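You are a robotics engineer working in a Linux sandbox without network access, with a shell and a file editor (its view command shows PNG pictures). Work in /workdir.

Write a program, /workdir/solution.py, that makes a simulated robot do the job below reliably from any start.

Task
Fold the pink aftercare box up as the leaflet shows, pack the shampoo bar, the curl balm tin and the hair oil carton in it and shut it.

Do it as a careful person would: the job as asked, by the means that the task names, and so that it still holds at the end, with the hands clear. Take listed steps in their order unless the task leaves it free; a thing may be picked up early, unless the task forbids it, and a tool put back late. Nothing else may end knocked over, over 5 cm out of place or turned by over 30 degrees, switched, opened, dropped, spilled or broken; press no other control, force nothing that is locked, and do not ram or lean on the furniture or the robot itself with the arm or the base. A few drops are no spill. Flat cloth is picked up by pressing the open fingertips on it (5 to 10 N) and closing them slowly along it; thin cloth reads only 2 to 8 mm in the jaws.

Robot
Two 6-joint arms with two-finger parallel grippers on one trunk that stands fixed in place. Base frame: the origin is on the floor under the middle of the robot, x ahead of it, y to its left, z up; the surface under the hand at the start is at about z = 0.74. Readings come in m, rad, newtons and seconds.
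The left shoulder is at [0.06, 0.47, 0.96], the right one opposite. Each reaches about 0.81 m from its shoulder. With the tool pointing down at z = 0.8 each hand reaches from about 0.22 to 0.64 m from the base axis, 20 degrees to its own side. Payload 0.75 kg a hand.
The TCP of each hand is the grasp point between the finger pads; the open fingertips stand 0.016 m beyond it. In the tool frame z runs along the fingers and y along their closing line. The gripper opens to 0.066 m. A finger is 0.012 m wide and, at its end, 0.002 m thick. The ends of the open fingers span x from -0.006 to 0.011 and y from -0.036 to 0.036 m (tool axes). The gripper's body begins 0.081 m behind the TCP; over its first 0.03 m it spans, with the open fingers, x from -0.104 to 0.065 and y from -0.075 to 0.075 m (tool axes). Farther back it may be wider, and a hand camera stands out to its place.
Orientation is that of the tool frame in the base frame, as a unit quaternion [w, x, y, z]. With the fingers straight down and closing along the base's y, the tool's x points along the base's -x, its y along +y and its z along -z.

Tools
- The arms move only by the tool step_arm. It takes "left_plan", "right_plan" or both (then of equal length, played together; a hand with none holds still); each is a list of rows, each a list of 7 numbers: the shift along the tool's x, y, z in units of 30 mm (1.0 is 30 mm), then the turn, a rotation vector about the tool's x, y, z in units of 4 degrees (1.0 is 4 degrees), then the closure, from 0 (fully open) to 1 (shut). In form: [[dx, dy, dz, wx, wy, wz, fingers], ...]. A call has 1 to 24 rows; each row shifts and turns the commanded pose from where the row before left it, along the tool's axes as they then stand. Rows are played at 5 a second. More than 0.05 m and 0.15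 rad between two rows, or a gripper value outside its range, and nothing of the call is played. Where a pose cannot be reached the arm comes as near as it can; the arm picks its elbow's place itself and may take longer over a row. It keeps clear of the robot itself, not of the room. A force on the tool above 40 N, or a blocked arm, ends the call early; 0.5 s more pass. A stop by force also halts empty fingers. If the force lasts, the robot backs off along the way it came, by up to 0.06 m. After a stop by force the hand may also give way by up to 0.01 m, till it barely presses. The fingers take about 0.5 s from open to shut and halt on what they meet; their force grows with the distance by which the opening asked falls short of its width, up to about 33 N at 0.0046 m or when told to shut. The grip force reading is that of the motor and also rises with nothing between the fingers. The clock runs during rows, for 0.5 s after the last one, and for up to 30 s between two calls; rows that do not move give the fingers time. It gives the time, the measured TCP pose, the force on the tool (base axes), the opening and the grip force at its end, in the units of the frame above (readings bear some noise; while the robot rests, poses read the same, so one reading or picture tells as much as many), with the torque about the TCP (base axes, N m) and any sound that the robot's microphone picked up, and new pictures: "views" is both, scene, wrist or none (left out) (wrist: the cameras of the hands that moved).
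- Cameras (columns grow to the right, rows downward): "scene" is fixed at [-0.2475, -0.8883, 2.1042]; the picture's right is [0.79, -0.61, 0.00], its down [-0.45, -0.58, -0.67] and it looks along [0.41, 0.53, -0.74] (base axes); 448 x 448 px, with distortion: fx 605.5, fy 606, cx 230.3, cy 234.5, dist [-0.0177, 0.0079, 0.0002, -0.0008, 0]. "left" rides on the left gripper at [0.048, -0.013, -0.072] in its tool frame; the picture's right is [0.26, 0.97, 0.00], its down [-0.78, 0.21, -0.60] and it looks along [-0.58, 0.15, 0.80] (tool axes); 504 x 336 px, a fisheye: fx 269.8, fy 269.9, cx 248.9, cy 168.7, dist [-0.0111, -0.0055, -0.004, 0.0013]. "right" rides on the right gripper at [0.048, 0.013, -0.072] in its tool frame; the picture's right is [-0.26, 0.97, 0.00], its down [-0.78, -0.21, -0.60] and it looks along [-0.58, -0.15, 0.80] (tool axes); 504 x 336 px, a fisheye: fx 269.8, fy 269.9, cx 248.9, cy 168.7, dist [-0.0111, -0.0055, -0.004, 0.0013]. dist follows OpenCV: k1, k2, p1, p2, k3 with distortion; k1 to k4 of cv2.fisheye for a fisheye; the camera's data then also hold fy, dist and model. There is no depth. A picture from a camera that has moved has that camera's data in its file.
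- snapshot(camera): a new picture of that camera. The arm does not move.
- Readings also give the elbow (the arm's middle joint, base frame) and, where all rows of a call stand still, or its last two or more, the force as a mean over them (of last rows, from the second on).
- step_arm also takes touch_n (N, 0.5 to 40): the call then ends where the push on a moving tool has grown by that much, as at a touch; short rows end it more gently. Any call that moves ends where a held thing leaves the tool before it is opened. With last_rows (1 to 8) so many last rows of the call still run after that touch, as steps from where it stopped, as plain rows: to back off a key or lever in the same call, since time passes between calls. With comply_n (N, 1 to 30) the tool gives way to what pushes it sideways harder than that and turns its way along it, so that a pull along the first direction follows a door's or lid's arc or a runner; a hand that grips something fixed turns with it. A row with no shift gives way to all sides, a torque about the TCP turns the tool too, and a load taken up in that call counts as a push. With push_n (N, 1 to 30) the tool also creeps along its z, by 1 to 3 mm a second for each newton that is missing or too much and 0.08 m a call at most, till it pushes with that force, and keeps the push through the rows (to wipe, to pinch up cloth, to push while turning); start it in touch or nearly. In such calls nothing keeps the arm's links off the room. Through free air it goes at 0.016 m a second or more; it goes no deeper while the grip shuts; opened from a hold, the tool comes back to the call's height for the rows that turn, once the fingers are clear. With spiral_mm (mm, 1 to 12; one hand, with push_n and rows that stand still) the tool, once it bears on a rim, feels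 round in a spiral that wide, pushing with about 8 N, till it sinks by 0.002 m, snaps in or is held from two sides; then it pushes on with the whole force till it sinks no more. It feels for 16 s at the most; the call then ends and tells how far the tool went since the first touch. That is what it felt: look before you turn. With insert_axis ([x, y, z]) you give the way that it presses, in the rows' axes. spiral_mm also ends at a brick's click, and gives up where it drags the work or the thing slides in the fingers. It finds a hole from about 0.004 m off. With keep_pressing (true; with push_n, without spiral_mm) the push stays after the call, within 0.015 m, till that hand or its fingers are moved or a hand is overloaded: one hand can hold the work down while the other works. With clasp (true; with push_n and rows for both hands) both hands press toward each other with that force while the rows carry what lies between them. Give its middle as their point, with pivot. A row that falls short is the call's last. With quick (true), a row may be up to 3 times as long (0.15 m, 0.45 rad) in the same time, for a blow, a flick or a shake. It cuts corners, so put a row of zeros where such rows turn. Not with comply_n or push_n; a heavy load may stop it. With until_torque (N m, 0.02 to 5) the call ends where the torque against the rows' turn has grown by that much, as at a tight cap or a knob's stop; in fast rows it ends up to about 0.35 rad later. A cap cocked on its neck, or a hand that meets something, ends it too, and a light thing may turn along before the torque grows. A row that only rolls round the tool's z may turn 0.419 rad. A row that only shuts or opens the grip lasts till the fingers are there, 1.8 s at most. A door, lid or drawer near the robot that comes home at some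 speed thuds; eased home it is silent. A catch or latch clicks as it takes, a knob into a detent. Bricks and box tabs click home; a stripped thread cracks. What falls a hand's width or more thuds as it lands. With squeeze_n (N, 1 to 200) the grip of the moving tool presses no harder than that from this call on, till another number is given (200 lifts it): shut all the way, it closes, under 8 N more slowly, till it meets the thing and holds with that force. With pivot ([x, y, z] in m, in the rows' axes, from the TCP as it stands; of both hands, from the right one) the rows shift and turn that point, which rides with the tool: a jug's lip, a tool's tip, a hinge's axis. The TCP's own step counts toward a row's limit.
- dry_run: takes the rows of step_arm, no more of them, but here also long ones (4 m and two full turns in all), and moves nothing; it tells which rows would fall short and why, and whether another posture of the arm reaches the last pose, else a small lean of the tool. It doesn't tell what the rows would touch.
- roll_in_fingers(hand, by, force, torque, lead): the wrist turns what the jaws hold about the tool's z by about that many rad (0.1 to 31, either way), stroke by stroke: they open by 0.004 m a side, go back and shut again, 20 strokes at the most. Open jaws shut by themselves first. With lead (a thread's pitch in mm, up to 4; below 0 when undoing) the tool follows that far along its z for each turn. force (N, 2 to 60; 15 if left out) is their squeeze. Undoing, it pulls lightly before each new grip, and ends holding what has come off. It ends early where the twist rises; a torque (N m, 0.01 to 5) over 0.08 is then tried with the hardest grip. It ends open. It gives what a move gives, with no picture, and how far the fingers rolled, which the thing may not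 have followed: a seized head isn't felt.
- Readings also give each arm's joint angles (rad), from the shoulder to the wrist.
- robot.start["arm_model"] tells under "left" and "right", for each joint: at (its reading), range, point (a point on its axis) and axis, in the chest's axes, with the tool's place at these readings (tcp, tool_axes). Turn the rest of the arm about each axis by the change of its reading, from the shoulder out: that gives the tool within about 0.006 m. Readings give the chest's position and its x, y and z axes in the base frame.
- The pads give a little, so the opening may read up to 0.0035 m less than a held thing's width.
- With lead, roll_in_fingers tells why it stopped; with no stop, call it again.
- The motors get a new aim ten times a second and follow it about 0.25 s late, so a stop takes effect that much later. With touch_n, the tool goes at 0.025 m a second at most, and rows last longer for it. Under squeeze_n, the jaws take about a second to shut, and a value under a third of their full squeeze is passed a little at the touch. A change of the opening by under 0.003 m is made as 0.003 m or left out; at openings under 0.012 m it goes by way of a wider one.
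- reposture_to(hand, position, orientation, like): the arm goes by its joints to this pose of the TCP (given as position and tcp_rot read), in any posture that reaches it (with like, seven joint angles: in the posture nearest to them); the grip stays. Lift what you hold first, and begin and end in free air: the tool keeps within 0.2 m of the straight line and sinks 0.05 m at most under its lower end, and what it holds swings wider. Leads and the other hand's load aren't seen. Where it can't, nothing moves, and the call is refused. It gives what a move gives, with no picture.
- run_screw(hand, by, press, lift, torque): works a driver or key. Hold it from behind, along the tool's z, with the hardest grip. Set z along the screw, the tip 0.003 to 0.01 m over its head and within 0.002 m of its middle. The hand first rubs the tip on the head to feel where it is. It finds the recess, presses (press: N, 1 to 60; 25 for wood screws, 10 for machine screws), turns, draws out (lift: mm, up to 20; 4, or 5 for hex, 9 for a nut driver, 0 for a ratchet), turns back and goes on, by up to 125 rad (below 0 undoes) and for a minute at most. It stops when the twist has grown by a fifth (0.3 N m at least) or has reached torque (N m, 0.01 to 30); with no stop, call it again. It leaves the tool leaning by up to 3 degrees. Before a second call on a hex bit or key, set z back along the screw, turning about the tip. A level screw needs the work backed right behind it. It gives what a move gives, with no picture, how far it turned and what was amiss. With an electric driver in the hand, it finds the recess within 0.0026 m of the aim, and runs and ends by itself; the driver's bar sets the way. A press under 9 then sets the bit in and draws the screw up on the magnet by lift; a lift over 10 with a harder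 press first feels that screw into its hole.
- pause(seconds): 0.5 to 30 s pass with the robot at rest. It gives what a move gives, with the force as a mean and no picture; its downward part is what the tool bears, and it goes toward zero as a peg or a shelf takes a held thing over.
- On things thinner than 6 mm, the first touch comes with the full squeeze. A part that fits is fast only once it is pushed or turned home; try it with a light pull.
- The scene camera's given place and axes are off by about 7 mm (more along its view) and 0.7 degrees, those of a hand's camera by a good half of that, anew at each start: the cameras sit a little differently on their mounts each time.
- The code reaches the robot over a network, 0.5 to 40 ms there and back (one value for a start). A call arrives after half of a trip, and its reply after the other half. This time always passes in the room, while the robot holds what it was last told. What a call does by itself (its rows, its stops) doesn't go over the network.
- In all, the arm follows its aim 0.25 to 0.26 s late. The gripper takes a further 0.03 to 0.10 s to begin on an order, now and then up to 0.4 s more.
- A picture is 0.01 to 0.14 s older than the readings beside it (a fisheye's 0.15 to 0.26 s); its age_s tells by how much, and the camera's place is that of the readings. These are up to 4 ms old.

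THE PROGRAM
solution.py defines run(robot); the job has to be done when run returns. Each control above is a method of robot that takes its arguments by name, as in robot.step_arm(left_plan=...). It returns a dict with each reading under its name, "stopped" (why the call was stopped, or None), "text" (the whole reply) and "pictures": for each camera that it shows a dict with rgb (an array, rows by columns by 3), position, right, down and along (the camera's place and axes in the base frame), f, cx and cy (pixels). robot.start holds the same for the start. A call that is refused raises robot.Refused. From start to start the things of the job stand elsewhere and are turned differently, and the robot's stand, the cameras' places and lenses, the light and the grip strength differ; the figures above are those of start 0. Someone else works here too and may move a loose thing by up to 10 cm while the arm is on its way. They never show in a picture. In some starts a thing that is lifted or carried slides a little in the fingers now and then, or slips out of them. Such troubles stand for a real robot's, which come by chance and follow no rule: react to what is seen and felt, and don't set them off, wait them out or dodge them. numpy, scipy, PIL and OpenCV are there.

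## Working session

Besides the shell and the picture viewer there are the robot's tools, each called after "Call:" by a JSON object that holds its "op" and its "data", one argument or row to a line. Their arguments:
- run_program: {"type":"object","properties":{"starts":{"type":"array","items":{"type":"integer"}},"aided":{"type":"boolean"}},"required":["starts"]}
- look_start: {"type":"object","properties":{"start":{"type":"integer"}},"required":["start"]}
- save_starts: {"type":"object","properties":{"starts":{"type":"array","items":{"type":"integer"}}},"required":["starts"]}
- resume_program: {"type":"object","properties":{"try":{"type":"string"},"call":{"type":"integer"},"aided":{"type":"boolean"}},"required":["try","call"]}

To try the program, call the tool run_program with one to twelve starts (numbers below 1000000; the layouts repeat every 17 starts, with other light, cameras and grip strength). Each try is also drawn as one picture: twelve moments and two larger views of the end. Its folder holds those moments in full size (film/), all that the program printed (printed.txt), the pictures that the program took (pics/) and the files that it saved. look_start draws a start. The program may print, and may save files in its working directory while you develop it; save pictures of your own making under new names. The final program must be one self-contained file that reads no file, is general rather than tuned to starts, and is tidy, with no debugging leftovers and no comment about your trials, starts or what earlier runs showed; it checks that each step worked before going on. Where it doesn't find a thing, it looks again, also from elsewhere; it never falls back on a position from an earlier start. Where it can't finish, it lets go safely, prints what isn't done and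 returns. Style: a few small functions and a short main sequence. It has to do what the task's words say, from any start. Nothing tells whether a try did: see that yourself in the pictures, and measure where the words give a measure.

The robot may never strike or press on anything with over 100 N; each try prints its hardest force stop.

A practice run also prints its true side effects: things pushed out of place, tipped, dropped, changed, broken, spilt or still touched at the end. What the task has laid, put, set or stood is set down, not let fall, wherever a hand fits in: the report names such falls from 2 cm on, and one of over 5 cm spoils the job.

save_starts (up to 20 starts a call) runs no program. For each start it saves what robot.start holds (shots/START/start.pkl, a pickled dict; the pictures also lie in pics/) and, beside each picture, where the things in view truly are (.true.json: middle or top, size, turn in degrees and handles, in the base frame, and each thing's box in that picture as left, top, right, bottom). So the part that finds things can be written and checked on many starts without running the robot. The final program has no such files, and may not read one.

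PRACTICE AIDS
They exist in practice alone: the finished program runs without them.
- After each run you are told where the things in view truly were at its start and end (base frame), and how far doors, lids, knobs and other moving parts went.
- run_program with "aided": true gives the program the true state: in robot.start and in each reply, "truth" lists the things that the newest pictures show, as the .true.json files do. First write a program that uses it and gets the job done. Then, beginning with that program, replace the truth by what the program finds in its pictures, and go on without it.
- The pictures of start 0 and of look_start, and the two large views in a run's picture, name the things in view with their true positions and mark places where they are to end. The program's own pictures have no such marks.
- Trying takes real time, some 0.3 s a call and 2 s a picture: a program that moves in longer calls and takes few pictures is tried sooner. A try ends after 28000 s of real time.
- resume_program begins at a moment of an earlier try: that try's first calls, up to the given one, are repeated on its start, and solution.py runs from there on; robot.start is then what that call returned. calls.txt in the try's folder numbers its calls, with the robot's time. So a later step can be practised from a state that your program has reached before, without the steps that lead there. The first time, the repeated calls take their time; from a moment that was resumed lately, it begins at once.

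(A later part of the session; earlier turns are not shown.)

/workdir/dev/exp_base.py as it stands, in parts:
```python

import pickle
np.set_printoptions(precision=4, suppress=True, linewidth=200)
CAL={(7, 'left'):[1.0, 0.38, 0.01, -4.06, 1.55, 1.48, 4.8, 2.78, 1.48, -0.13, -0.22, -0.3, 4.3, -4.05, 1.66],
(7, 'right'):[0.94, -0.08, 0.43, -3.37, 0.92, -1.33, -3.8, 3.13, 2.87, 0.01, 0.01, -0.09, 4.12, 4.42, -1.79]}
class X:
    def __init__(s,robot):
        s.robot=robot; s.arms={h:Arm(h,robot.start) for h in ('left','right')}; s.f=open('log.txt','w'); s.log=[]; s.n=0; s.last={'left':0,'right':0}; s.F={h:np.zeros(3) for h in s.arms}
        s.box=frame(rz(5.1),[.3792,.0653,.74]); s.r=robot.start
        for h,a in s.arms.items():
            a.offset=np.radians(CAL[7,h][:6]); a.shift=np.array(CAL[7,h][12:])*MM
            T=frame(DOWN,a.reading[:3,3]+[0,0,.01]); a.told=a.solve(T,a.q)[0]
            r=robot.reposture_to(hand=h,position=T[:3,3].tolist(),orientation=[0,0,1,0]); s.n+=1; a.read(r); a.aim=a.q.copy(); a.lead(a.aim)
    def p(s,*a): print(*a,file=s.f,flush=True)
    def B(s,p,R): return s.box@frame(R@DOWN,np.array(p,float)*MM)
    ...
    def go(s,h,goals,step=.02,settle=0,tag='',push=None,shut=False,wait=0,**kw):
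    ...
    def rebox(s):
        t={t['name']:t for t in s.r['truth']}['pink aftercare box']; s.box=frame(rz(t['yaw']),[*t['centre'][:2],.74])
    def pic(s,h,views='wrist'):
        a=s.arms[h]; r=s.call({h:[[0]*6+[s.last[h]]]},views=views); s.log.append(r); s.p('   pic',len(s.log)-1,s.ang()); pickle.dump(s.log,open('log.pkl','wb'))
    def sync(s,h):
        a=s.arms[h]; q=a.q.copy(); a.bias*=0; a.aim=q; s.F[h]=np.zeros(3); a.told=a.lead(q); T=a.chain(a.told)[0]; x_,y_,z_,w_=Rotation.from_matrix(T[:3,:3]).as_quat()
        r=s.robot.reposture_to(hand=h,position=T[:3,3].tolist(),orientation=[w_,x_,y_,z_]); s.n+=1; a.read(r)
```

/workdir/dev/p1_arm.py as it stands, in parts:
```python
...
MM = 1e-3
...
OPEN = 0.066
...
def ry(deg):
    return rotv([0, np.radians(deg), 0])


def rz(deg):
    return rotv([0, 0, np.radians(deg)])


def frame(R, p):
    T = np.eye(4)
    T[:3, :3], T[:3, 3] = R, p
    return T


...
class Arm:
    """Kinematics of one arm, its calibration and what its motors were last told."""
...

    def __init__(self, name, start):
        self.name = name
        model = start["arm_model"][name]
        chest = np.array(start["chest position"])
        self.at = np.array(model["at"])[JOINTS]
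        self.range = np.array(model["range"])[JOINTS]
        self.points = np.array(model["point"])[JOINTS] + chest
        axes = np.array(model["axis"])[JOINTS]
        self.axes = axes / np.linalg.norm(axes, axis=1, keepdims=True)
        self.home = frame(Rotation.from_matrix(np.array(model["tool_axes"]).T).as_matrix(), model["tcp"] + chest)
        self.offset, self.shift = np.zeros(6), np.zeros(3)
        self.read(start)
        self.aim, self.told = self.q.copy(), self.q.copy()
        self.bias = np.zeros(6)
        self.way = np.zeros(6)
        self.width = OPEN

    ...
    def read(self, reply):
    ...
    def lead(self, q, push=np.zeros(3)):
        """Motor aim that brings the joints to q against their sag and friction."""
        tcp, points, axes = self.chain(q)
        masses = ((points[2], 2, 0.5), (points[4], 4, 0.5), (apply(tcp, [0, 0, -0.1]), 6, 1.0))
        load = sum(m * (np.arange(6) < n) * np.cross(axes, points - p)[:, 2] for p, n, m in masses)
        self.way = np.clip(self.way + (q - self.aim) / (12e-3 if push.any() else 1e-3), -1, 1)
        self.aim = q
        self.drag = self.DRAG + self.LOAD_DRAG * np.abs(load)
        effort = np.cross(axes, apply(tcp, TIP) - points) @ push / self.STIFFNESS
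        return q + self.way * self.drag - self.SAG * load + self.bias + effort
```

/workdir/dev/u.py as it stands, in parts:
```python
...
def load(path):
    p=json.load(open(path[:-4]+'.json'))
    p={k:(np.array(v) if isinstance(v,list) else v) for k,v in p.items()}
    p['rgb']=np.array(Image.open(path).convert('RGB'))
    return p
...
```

View /tmp/a.png

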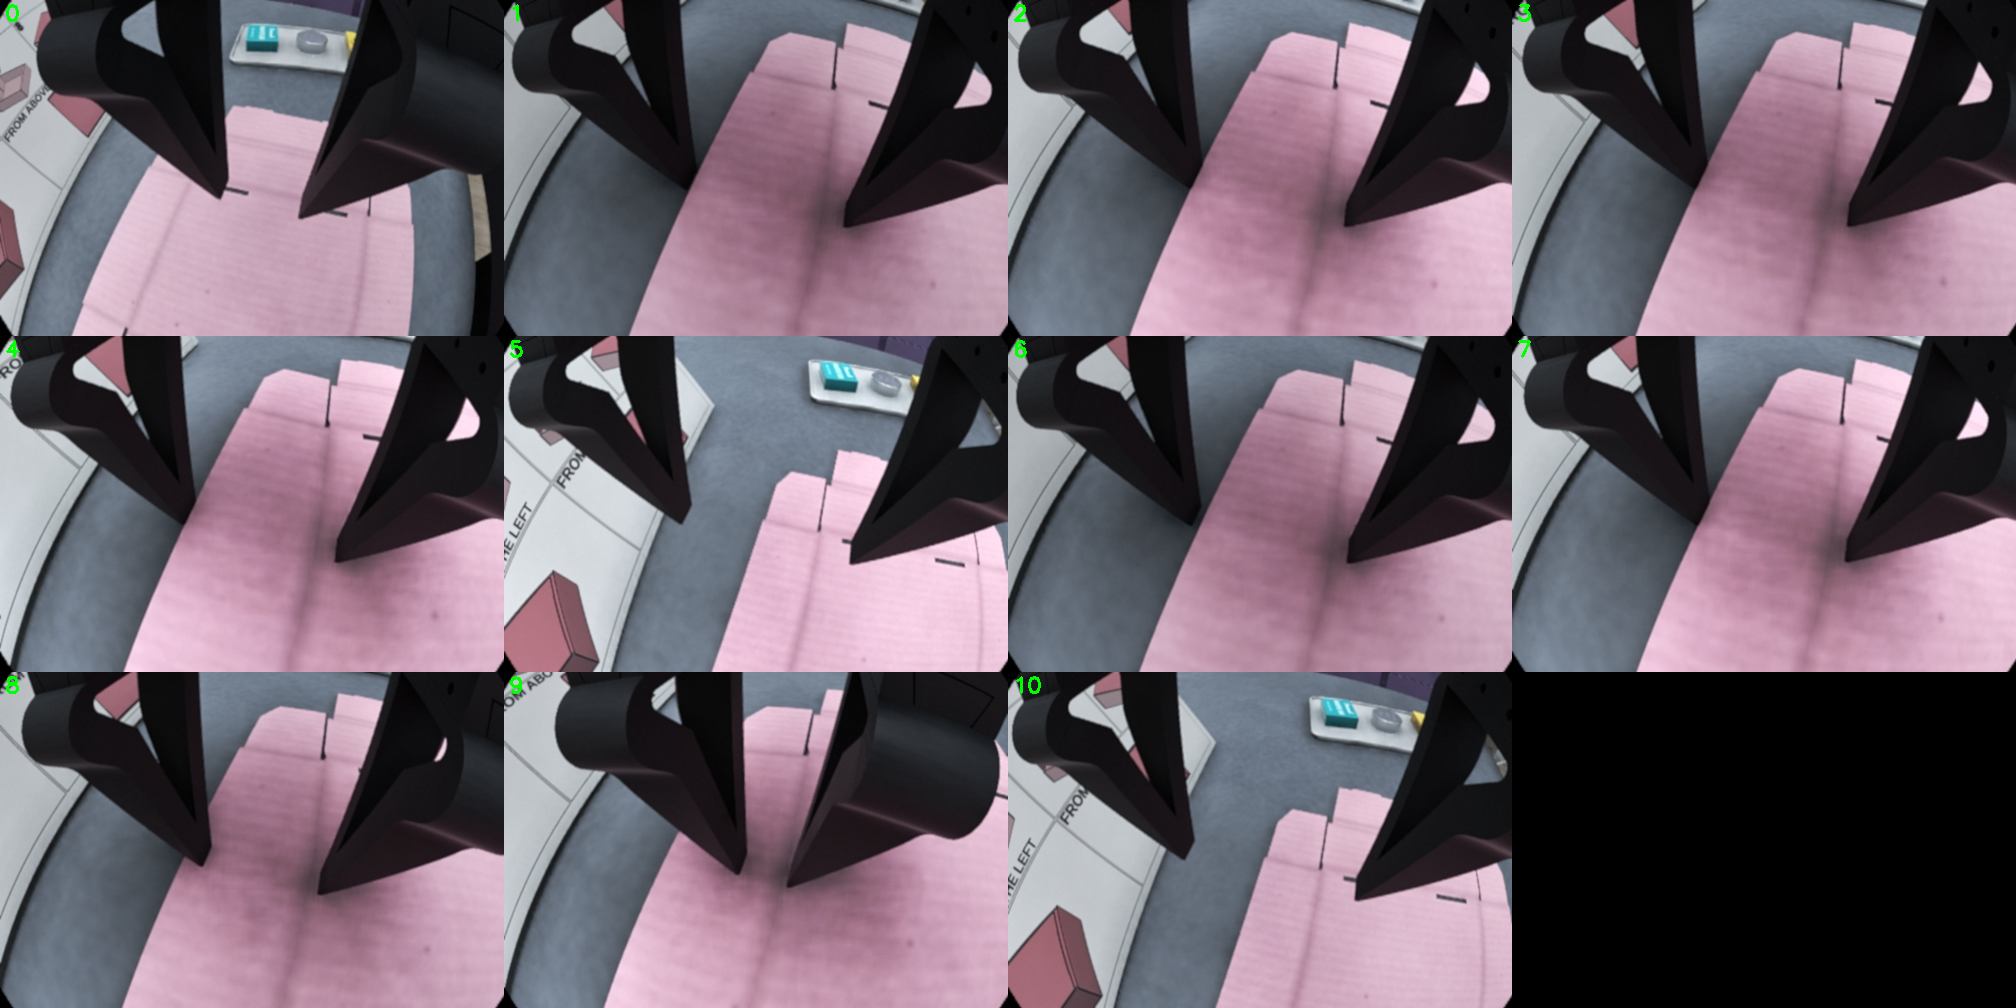

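```bash
cd /workdir/dev; python3 - <<'E'
s=open('p1_arm.py').read()
s=s.replace("        self.way = np.clip(self.way + (q - self.aim) / (12e-3 if push.any() else 1e-3), -1, 1)","""        self.way = np.clip(self.way + (q - self.aim) / (12e-3 if push.any() else 1e-3), -1, 1)
        if push[2] < -1:
            self.way[1:3] = 1, 0""")
open('p1_arm.py','w').write(s)
E
cat p1_arm.py exp_base.py - > ../solution.py <<'E'

def stroke(x,h,sx,S,N,tilts,gap_in=7,w=60,y=0,t0=-2.5,hold=0):
    a=x.arms[h]; base=rz(-90 if h=='left' else 90); a.bias*=0
    def pose(t,w,z=3):
        R=ry(-sx*t); return (np.array([sx*(81.5-gap_in),y,z])+R@[sx*(w/2+1),0,0]-[sx,0,0],R@base,w)
    x.go(h,[pose(t0,w,70)],push=(0,0,0),squeeze_n=200); x.go(h,[pose(t0,w,10)],step=.01,settle=3,tag='near')
    x.go(h,[pose(t0,w)],step=.003,tag='down'); x.go(h,[pose(t0,w)],push=(0,0,-N),wait=2,tag='press')
    x.go(h,[pose(t0,w)],shut=True,squeeze_n=S,wait=5,tag='squeeze')
    for t in tilts:
        x.go(h,[pose(t,a.opening/MM)],step=.02,shut=True,tag='tilt%d'%t)
        if a.opening<.03: break
    x.pic(h)
    for k in range(hold): x.robot.pause(seconds=10)
    x.go(h,[pose(t,62,6)],push=(0,0,0),squeeze_n=200,wait=2,tag='open')
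    p,R,_=pose(t,62,4); x.go(h,[(p+ry(-sx*t)@[0,0,20]+[0,0,30],R,66),pose(0,66,100)],tag='up'); x.pic(h); x.rebox()

def run(robot):
    x=X(robot)
    x.go('right',[((-60,-330,200),rz(60),66)])
    h='left'; a=x.arms[h]
    x.go(h,[((0,0,120),rz(-90),30)]); x.pic(h)
    stroke(x,h,1,7,14,(10,30,50))
    stroke(x,h,1,7,14,(10,30,50))
    stroke(x,h,1,7,14,(10,30,50),hold=2)
    x.robot.pause(seconds=20); x.pic(h)
E
```

```text
(no output)
```

Call:
{"op": "run_program", "data": {
  "starts": [7],
  "aided": true
}}

```text
start 7: the program ran to its end; ended at 124 s after 52 calls; force stops 0; side effects: none; picture: runs/012_start7/film.png
truly, at the start (base frame, m): pink aftercare box middle [0.379, 0.065, 0.741], turned 5.0 degrees; shampoo bar middle [0.49, -0.268, 0.754], turned 107.0 degrees; pink aftercare box inside top [0.379, 0.067, 0.743], turned 5.0 degrees; curl balm tin middle [0.414, -0.286, 0.754], turned 95.0 degrees; hair oil carton middle [0.343, -0.302, 0.754], turned 100.0 degrees; pink aftercare box left side middle [0.273, 0.056, 0.741], turned to -0.0 degrees (shut 90.0, open 0.0); pink aftercare box back wall middle [0.37, 0.166, 0.741], turned to -0.0 degrees (shut 90.0, open 0.0); pink aftercare box left back ear middle [0.265, 0.156, 0.741], turned to 0.0 degrees (shut 90.0, open 0.0); pink aftercare box front wall middle [0.388, -0.036, 0.741], turned to -0.0 degrees (shut 90.0, open 0.0); pink aftercare box right side middle [0.485, 0.075, 0.741], turned to -0.0 degrees (shut 90.0, open 0.0); pink aftercare box left front ear middle [0.283, -0.046, 0.741], turned to -0.0 degrees (shut 90.0, open 0.0); pink aftercare box wall top middle [0.391, -0.064, 0.741], turned to -0.0 degrees (shut 90.0, open 0.0); pink aftercare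 box right back ear middle [0.476, 0.175, 0.741], turned to 0.0 degrees (shut 90.0, open 0.0); goods tray middle [0.417, -0.285, 0.745], turned 103.0 degrees; pink aftercare box inner wall middle [0.393, -0.091, 0.741], turned to 0.0 degrees (shut 90.0, open 0.0); pink aftercare box right front ear middle [0.494, -0.028, 0.741], turned to -0.0 degrees (shut 90.0, open 0.0)
truly, at the end (base frame, m): pink aftercare box middle [0.376, 0.067, 0.742], turned 6.0 degrees; shampoo bar middle [0.49, -0.268, 0.754], turned 107.0 degrees; pink aftercare box inside top [0.376, 0.069, 0.743], turned 6.0 degrees; curl balm tin middle [0.414, -0.286, 0.754], turned 95.0 degrees; hair oil carton middle [0.343, -0.302, 0.754], turned 100.0 degrees; pink aftercare box right side middle [0.478, 0.078, 0.754], turned to 30.7 degrees (shut 90.0, open 0.0); pink aftercare box right front ear middle [0.489, -0.024, 0.754], turned to 0.0 degrees (shut 90.0, open 0.0); pink aftercare box right back ear middle [0.468, 0.178, 0.754], turned to 0.1 degrees (shut 90.0, open 0.0); box leaflet middle [0.681, 0.088, 0.873], turned -79.0 degrees; pink aftercare box front wall middle [0.387, -0.034, 0.742], turned to 0.2 degrees (shut 90.0, open 0.0); pink aftercare box back wall middle [0.365, 0.168, 0.742], turned to -0.0 degrees (shut 90.0, open 0.0); pink aftercare box wall top middle [0.39, -0.062, 0.742], turned to -0.0 degrees (shut 90.0, open 0.0); pink aftercare box inner wall middle [0.393, -0.089, 0.742], turned to -0.0 degrees (shut 90.0, open 0.0); goods tray middle [0.417, -0.285, 0.745], turned 103.0 degrees; pink aftercare box right lid wing middle [0.45, 0.276, 0.742], turned to 0.0 degrees (shut 90.0, open 0.0); pink aftercare box left side middle [0.271, 0.056, 0.742], turned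 to 0.0 degrees (shut 90.0, open 0.0)
truly, parts that move: pink aftercare box left side turns from 90 (shut) to 0 (open) degrees: -0 at the start, -0 to -0 on the way, 0 at the end; pink aftercare box back wall turns from 90 (shut) to 0 (open) degrees: -0 at the start, -0 to -0 on the way, -0 at the end; pink aftercare box left back ear turns from 90 (shut) to 0 (open) degrees: 0 at the start, 0 to 0 on the way, 0 at the end; pink aftercare box front wall turns from 90 (shut) to 0 (open) degrees: -0 at the start, -0 to 0.2 on the way, 0.2 at the end; pink aftercare box right side turns from 90 (shut) to 0 (open) degrees: -0 at the start, -0 to 56.8 on the way, 30.7 at the end; pink aftercare box left front ear turns from 90 (shut) to 0 (open) degrees: -0 at the start, -0 to -0 on the way, 0 at the end; pink aftercare box wall top turns from 90 (shut) to 0 (open) degrees: -0 at the start, -0 to -0 on the way, -0 at the end; pink aftercare box right back ear turns from 90 (shut) to 0 (open) degrees: 0 at the start, 0 to 0.1 on the way, 0.1 at the end
```

```bash
cd /workdir; cat $(ls -d runs/* | tail -1)/log.txt
```

```text
   pic 0 [0 0 0] 5 t0
10 l near/2 tip [104.7   0.2   9.8] err [0.3 0.2 1.2] rot [0.3 0.  0.3] w 60.1 F [-4.  4. -1.] 0.0 [0 0 0] 5 t0
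11 l down tip [106.5  -2.1  10.4] err [ 2.  -2.2  8.8] rot [-0.2 -0.4  0.2] w 60.1 F [-1.  0.  2.] 0.0 [0 0 0] 5 t0
12 l press tip [103.7   0.7   1.8] err [-0.8  0.7  0.1] rot [0.3 0.1 0.3] w 59.9 F [ 6. -7. 10.] 0.1 [0 0 0] 5 t0
13 l squeeze tip [103.    0.9   1.8] err [-1.5  0.9  0.1] rot [0.5 0.1 0. ] w 55.6 F [-4.  3.  9.] 3.7 [1 0 0] 5 t0
14 l tilt10 tip [98.8  0.1  6.9] err [-3.1  0.1 -1.1] rot [ 0.7  0.4 -0.1] w 39.8 F [-3.  3.  8.] 0.2 [ 3 -1  1] 5 t0
15 l tilt30 tip [87.   0.6  6.3] err [-4.6  0.6 -7.2] rot [0.5 0.8 0.7] w 6.7 F [ 3. -4.  3.] 0.0 [ 7 -1  0] 6 t0
   pic 1 [ 7 -1  1] 6 t0
17 l open tip [103.9  -5.3  34.5] err [ 2.7 -5.3 12.5] rot [-1.  -0.7  0.2] w 62.3 F [-0. -0. -4.] 0.0 [-2  0  1] 5 t0
18 l up tip [109.9  -2.6 111.6] err [ 2.4 -2.6 11.6] rot [-0.9 -1.  -0. ] w 65.9 F [-7.  8. -2.] 0.0 [-2  0  1] 5 t0
   pic 2 [-2  0  1] 5 t0
23 l near/2 tip [104.1   0.4   7.9] err [-0.3  0.4 -0.7] rot [0.2 0.3 0.1] w 60.1 F [-2.  2.  0.] 0.0 [-2  0  1] 5 t0
24 l down tip [105.2  -0.4   4.7] err [ 0.8 -0.4  3. ] rot [-0.2 -0.1  0.2] w 60.1 F [-4.  5.  1.] 0.0 [-2  0  1] 5 t0
25 l press tip [104.6   0.1   1.7] err [0.1 0.1 0. ] rot [0.  0.1 0.2] w 60.3 F [-3.  4. 14.] 0.1 [-2  0  0] 5 t0
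26 l squeeze tip [103.2  -0.1   1.4] err [-1.2 -0.1 -0.2] rot [ 0.1  0.4 -0.1] w 55.7 F [-4.  4. 15.] 8.1 [-1  0  0] 5 t0
27 l tilt10 tip [102.3  -0.4   7.8] err [ 0.4 -0.4 -0.2] rot [-0.1  0.6 -0.2] w 55.2 F [ 4. -3. 17.] 6.8 [-1  0  0] 5 t0 rsi:14
28 l tilt30 tip [92.2 -0.6 12. ] err [-6.  -0.6 -5.3] rot [0.5 0.9 0.4] w 31.4 F [-1. -1.  9.] 0.0 [2 0 0] 5 t0 rsi:5
29 l tilt50 tip [80.3  4.1  4.3] err [ -3.9   4.1 -11.5] rot [0.1 1.5 1. ] w 0.0 F [ 1. -1.  6.] 25.7 [3 1 0] 6 t0 rsi:5
   pic 3 [3 1 0] 6 t0 rsi:5
31 l open tip [98.4  0.8 37.5] err [4.3 0.8 7. ] rot [-0.8 -0.4  0.5] w 62.2 F [-0. -2. -4.] 0.1 [1 1 1] 6 t0 rsi:5
32 l up tip [110.3  -0.5 105.9] err [ 2.8 -0.5  5.9] rot [-0.6 -0.6 -0. ] w 65.9 F [-6.  8. -0.] 0.1 [1 1 1] 6 t0 rsi:5
   pic 4 [1 1 1] 6 t0 rsi:5
38 l near/2 tip [104.4   0.1   6.4] err [-0.1  0.1 -2.3] rot [-0.1  0.1 -0.1] w 60.1 F [ 2. -3.  0.] 0.0 [1 1 1] 6 t0 rsi:5
39 l down tip [104.6   1.    1.6] err [ 0.1  1.  -0. ] rot [-0.   0.1 -0.1] w 60.1 F [-5.  5.  3.] 0.2 [1 1 0] 6 t0 rsi:5
40 l press tip [105.1   0.7   1.2] err [ 0.6  0.7 -0.5] rot [-0.1  0.1 -0.2] w 60.3 F [-4.  6. 20.] 1.2 [1 1 0] 6 t0 rsi:5
41 l squeeze tip [104.1   0.3   1.2] err [-0.3  0.3 -0.5] rot [ 0.   0.5 -0.2] w 55.2 F [ 1.  0. 20.] 8.9 [3 1 0] 6 t0 rsi:5
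42 l tilt10 tip [102.9   0.2   8.1] err [1.2 0.1 0.1] rot [-0.2  0.2 -0.3] w 54.5 F [ 3. -3. 18.] 6.0 [3 1 0] 6 t0 rsi:20
43 l tilt30 tip [99.5 -0.5 17.1] err [ 1.5 -0.5  0. ] rot [-0.1  0.2  0. ] w 50.4 F [-1. -1. 24.] 3.8 [2 1 0] 6 t0 rsi:41
44 l tilt50 tip [93.9 -0.3 22.4] err [ 3.6 -0.3 -0.7] rot [-0.5  0.6  0.4] w 44.9 F [ 7. -6. 14.] 9.4 [-1  1  0] 6 t0 rsi:56
   pic 5 [-1  1  0] 6 t0 rsi:57
46 l open tip [96.6 -0.6 36.2] err [ 2.5 -0.6  5.7] rot [-0.7 -0.2  0.1] w 62.0 F [ 2. -4. -5.] 0.0 [-3  2  1] 6 t0 rsi:31
47 l up tip [111.8  -1.4 100.6] err [ 4.3 -1.4  0.6] rot [-0.2 -0.5  0.4] w 65.0 F [-7.  7.  0.] 0.1 [-3  2  1] 6 t0 rsi:31
   pic 6 [-3  2  1] 6 t0 rsi:31
   pic 7 [-3  2  1] 6 t0 rsi:31
```

```bash
cd /workdir/dev
python3 - <<'E'
s=open('exp_base.py').read()
a=s.index("    def __init__"); b=s.index("    def p(s")
s=s[:a]+'''    def __init__(s,robot):
        s.robot=robot; s.f=open('log.txt','w'); s.log=[]; s.n=0; s.last={'left':0,'right':0}; s.r=robot.start
        s.p(list(robot.start)[-6:],'arm_model' in robot.start, os.path.exists('/workdir/shots/7/start.pkl'))
        s.arms={h:Arm(h,{**MODEL,**robot.start}) for h in ('left','right')}; s.F={h:np.zeros(3) for h in s.arms}
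        s.box=frame(rz(5.1),[.3792,.0653,.74])
        for h,a in s.arms.items():
            a.offset=np.radians(CAL[7,h][:6]); a.shift=np.array(CAL[7,h][12:])*MM; a.width=min(a.opening,OPEN); s.last[h]=1-a.width/OPEN; s.sync(h)
'''+s[b:]
import pickle
st=pickle.load(open('../shots/7/start.pkl','rb'))
s=s.replace("import pickle\n","import pickle,os\nMODEL="+repr({k:st[k] for k in ('arm_model','chest position')})+"\n")
open('exp_base.py','w').write(s)
E
grep -c array exp_base.py; tail -3 ../runs/012_start7/calls.txt
cat p1_arm.py exp_base.py - > ../solution.py <<'E'

def stroke(x,h,sx,S,N,tilts,gap_in=7,w=60,y=0,t0=-2.5,hold=0):
    a=x.arms[h]; base=rz(-90 if h=='left' else 90); a.bias*=0
    def pose(t,w,z=3):
        R=ry(-sx*t); return (np.array([sx*(81.5-gap_in),y,z])+R@[sx*(w/2+1),0,0]-[sx,0,0],R@base,w)
    x.go(h,[pose(t0,w,70)],push=(0,0,0),squeeze_n=200); x.go(h,[pose(t0,w,10)],step=.01,settle=2,tag='near')
    x.go(h,[pose(t0,w)],step=.003,push=(0,0,-N),wait=2,tag='press')
    x.go(h,[pose(t0,w)],shut=True,squeeze_n=S,wait=7,tag='squeeze')
    for t in tilts:
        x.go(h,[pose(t,a.opening/MM)],step=.02,shut=True,tag='tilt%d'%t)
    x.pic(h)
    x.go(h,[pose(t,62,6)],push=(0,0,0),squeeze_n=200,wait=2,tag='open')
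    p,R,_=pose(t,62,4); x.go(h,[(p+ry(-sx*t)@[0,0,20]+[0,0,30],R,66),pose(0,66,100)],tag='up'); x.pic(h); x.rebox()

def pinch(x,h,sx,tilts,r=25):
    a=x.arms[h]; base=rz(-90 if h=='left' else 90); a.bias*=0
    def pose(t,w,r=r,off=0):
        R=ry(-sx*t); return (np.array([sx*81.5,0,2])+R@[sx*off,0,r],R@base,w)
    x.go(h,[pose(0,60,80,15)],push=(0,0,0),squeeze_n=200); x.go(h,[pose(0,60,15,15)],step=.01,tag='near')
    x.go(h,[pose(0,10,15,2)],step=.003,tag='close'); x.go(h,[pose(0,0,15,0)],wait=3,squeeze_n=15,tag='shut'); x.pic(h)
    x.go(h,[pose(0,12,15,0),pose(0,12,r,0)],squeeze_n=200,tag='re'); x.go(h,[pose(0,0,r,0)],wait=5,squeeze_n=15,tag='shut')
    for t in tilts: x.go(h,[pose(t-7,0),pose(t,0)],step=.02,tag='tilt%d'%t)
    x.pic(h)
    x.go(h,[pose(t,30,r,10),pose(t,40,70,15)],squeeze_n=200,tag='open'); x.go(h,[pose(0,66,120)],tag='up'); x.pic(h); x.rebox()

def run(robot):
    x=X(robot); h='left'; x.pic(h); x.rebox()
    stroke(x,h,1,7,12,(25,50),w=58)
    pinch(x,h,1,(20,40,58),r=30)
E
```

```text
4
50 102.4 s step_arm
51 122.9 s pause
52 123.6 s step_arm
```

Call:
{"op": "resume_program", "data": {
  "try": "012_start7",
  "call": 52,
  "aided": true
}}

```text
start 7: the program ran to its end; ended at 168 s after 27 calls; force stops 0; side effects: none; picture: runs/013_start7/film.png
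truly, at the start (base frame, m): pink aftercare box middle [0.379, 0.065, 0.741], turned 5.0 degrees; shampoo bar middle [0.49, -0.268, 0.754], turned 107.0 degrees; pink aftercare box inside top [0.379, 0.067, 0.743], turned 5.0 degrees; curl balm tin middle [0.414, -0.286, 0.754], turned 95.0 degrees; hair oil carton middle [0.343, -0.302, 0.754], turned 100.0 degrees; pink aftercare box left side middle [0.273, 0.056, 0.741], turned to -0.0 degrees (shut 90.0, open 0.0); pink aftercare box back wall middle [0.37, 0.166, 0.741], turned to -0.0 degrees (shut 90.0, open 0.0); pink aftercare box left back ear middle [0.265, 0.156, 0.741], turned to 0.0 degrees (shut 90.0, open 0.0); pink aftercare box front wall middle [0.388, -0.036, 0.741], turned to -0.0 degrees (shut 90.0, open 0.0); pink aftercare box right side middle [0.485, 0.075, 0.741], turned to -0.0 degrees (shut 90.0, open 0.0); pink aftercare box left front ear middle [0.283, -0.046, 0.741], turned to -0.0 degrees (shut 90.0, open 0.0); pink aftercare box wall top middle [0.391, -0.064, 0.741], turned to -0.0 degrees (shut 90.0, open 0.0); pink aftercare box right back ear middle [0.476, 0.175, 0.741], turned to 0.0 degrees (shut 90.0, open 0.0); goods tray middle [0.417, -0.285, 0.745], turned 103.0 degrees; pink aftercare box inner wall middle [0.393, -0.091, 0.741], turned to 0.0 degrees (shut 90.0, open 0.0); pink aftercare box right front ear middle [0.494, -0.028, 0.741], turned to -0.0 degrees (shut 90.0, open 0.0)
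truly, at the end (base frame, m): pink aftercare box middle [0.348, 0.066, 0.742], turned 5.0 degrees; shampoo bar middle [0.49, -0.268, 0.754], turned 107.0 degrees; pink aftercare box inside top [0.347, 0.067, 0.743], turned 5.0 degrees; curl balm tin middle [0.414, -0.286, 0.754], turned 95.0 degrees; hair oil carton middle [0.343, -0.302, 0.754], turned 100.0 degrees; pink aftercare box right side middle [0.436, 0.073, 0.765], turned to 73.9 degrees (shut 90.0, open 0.0); pink aftercare box right front ear middle [0.444, -0.029, 0.765], turned to 0.1 degrees (shut 90.0, open 0.0); pink aftercare box right back ear middle [0.427, 0.173, 0.765], turned to 0.0 degrees (shut 90.0, open 0.0); pink aftercare box front wall middle [0.356, -0.035, 0.742], turned to 0.0 degrees (shut 90.0, open 0.0); pink aftercare box back wall middle [0.339, 0.167, 0.742], turned to -0.0 degrees (shut 90.0, open 0.0); pink aftercare box wall top middle [0.358, -0.063, 0.742], turned to -0.0 degrees (shut 90.0, open 0.0); box leaflet middle [0.681, 0.088, 0.873], turned -79.0 degrees; goods tray middle [0.417, -0.285, 0.745], turned 103.0 degrees; pink aftercare box inner wall middle [0.361, -0.09, 0.742], turned to 0.0 degrees (shut 90.0, open 0.0); pink aftercare box right lid wing middle [0.426, 0.273, 0.742], turned to 0.0 degrees (shut 90.0, open 0.0); pink aftercare box left side middle [0.242, 0.057, 0.742], turned to 1.3 degrees (shut 90.0, open 0.0)
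truly, parts that move: pink aftercare box left side turns from 90 (shut) to 0 (open) degrees: -0 at the start, -0 to 1.5 on the way, 1.3 at the end; pink aftercare box back wall turns from 90 (shut) to 0 (open) degrees: -0 at the start, -0.1 to 0.2 on the way, -0 at the end; pink aftercare box left back ear turns from 90 (shut) to 0 (open) degrees: 0 at the start, 0 to 0.2 on the way, 0.2 at the end; pink aftercare box front wall turns from 90 (shut) to 0 (open) degrees: -0 at the start, -0 to 0.2 on the way, 0 at the end; pink aftercare box right side turns from 90 (shut) to 0 (open) degrees: -0 at the start, -0 to 138.7 on the way, 73.9 at the end; pink aftercare box left front ear turns from 90 (shut) to 0 (open) degrees: -0 at the start, -0 to 0.2 on the way, 0.2 at the end; pink aftercare box wall top turns from 90 (shut) to 0 (open) degrees: -0 at the start, -0 to -0 on the way, -0 at the end; pink aftercare box right back ear turns from 90 (shut) to 0 (open) degrees: 0 at the start, -8.5 to 0.1 on the way, 0 at the end
```

```bash
cd /workdir; cat $(ls -d runs/* | tail -1)/log.txt
```

```text
["left joints allow a turn about the tool's z of", 'chest position', 'chest axes', 'truth', 'pictures', 'arm_model'] True True
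   pic 0 [-3  2  1] 6 t0 rsi:31
5 l near/0 tip [103.1   0.3   9.3] err [-0.4  0.3  0.6] rot [ 0.3  0.  -0. ] w 58.0 F [-0.  0.  1.] 0.1 [-3  2  1] 6 t0 rsi:31
6 l press tip [102.2   1.1   1.4] err [-1.3  1.1 -0.2] rot [0.3 0.3 0. ] w 58.2 F [ 1. -1. 17.] 0.8 [-3  2  0] 6 t0 rsi:31
7 l squeeze tip [98.6  0.2  1.5] err [-4.9  0.2 -0.2] rot [ 0.4  0.7 -0.6] w 46.5 F [-2.  3. 18.] 6.7 [-1  2  0] 6 t0 rsi:32
8 l tilt25 tip [94.9 -0.6 12.4] err [-0.5 -0.6 -0.9] rot [0.  0.5 0.1] w 40.0 F [ 1. -2. 17.] 4.1 [-1  2  0] 6 t0 rsi:66
9 l tilt50 tip [87.5  0.9 16.3] err [ 0.5  0.9 -2.7] rot [-0.2  0.9  0.4] w 29.5 F [ 2. -3. 10.] 4.3 [-3  2  0] 6 t0 rsi:98
   pic 1 [-3  2  0] 6 t0 rsi:112
11 l open tip [95.2  2.2 29.7] err [ 1.1  2.2 -0.9] rot [0.3 0.2 0.3] w 62.2 F [ 1. -0. -4.] 0.1 [-4  3  1] 6 t0 rsi:55
12 l up tip [108.5   1.5 100.1] err [1.  1.5 0.1] rot [ 0.1 -0.2  0.2] w 65.9 F [-7.  7. -0.] 0.1 [-4  3  1] 6 t0 rsi:55
   pic 2 [-4  3  1] 6 t0 rsi:55
15 l near tip [94.2  0.1 19.8] err [-2.3  0.1  2.8] rot [-0.1  0.  -0.2] w 60.1 F [ 1. -1.  2.] 0.1 [-4  3  1] 6 t0 rsi:55
16 l close tip [83.  -0.9 20. ] err [-0.5 -0.9  3. ] rot [-0.1 -0.1  0. ] w 9.9 F [ 7. -8. -1.] 1.5 [-12   0   1] 5 t0 rsi:71
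17 l shut tip [81.3 -1.7 20.6] err [-0.2 -1.7  3.6] rot [-0.3 -0.1 -0.1] w 2.1 F [ 3. -4. -1.] 17.3 [-4 -1  1] 6 t0 rsi:89
   pic 3 [-4 -1  1] 6 t0 rsi:89
19 l re tip [80.6 -0.4 28.6] err [-0.9 -0.4 -3.3] rot [0.1 0.2 0.1] w 12.3 F [-1. -0. -4.] 0.2 [-17   0   5] 5 t2 rsi:64
20 l shut tip [81.4 -1.8 32.5] err [-0.1 -1.8  0.5] rot [-0.3 -0.   0.2] w 2.1 F [ 1. -0. -3.] 16.5 [-4 -2  5] 6 t2 rsi:87 lsi:1
21 l tilt20 tip [71.8  1.2 27.9] err [ 0.5  1.2 -2.3] rot [0.  0.6 0.5] w 2.2 F [ 4. -7. -3.] 17.2 [-6  0  3] 7 t1 rsi:106 lsi:1
22 l tilt40 tip [62.4 -1.3 24.9] err [ 0.2 -1.3 -0. ] rot [-0.1  0.3  0.1] w 2.2 F [ 1. -1.  2.] 17.5 [-8 -1  3] 7 t2 rsi:126 lsi:1
23 l tilt58 tip [58.1  0.3 20.9] err [2.  0.3 3. ] rot [-0.2 -0.2  0.2] w 3.5 F [-0. -0.  5.] 17.6 [-9  1  3] 7 t1 rsi:139 rfea:-8 rbea:-8 lsi:2
   pic 4 [-9  1  3] 7 t2 rsi:139 rfea:-9 rbea:-8 lsi:2
25 l open tip [29.2  1.4 52.7] err [-0.8  1.4  0.9] rot [0.1 0.1 0.2] w 39.8 F [ 1. -5. -4.] 0.0 [-31   1   1] 5 t0 rsi:74 lsi:1
26 l up tip [ 81.8   0.2 122.7] err [0.4 0.2 0.7] rot [ 0.  -0.3  0.1] w 65.7 F [-6.  7. -1.] 0.1 [-31   1   1] 5 t0 rsi:74 lsi:1
   pic 5 [-31   1   1] 5 t0 rsi:74 lsi:1
```

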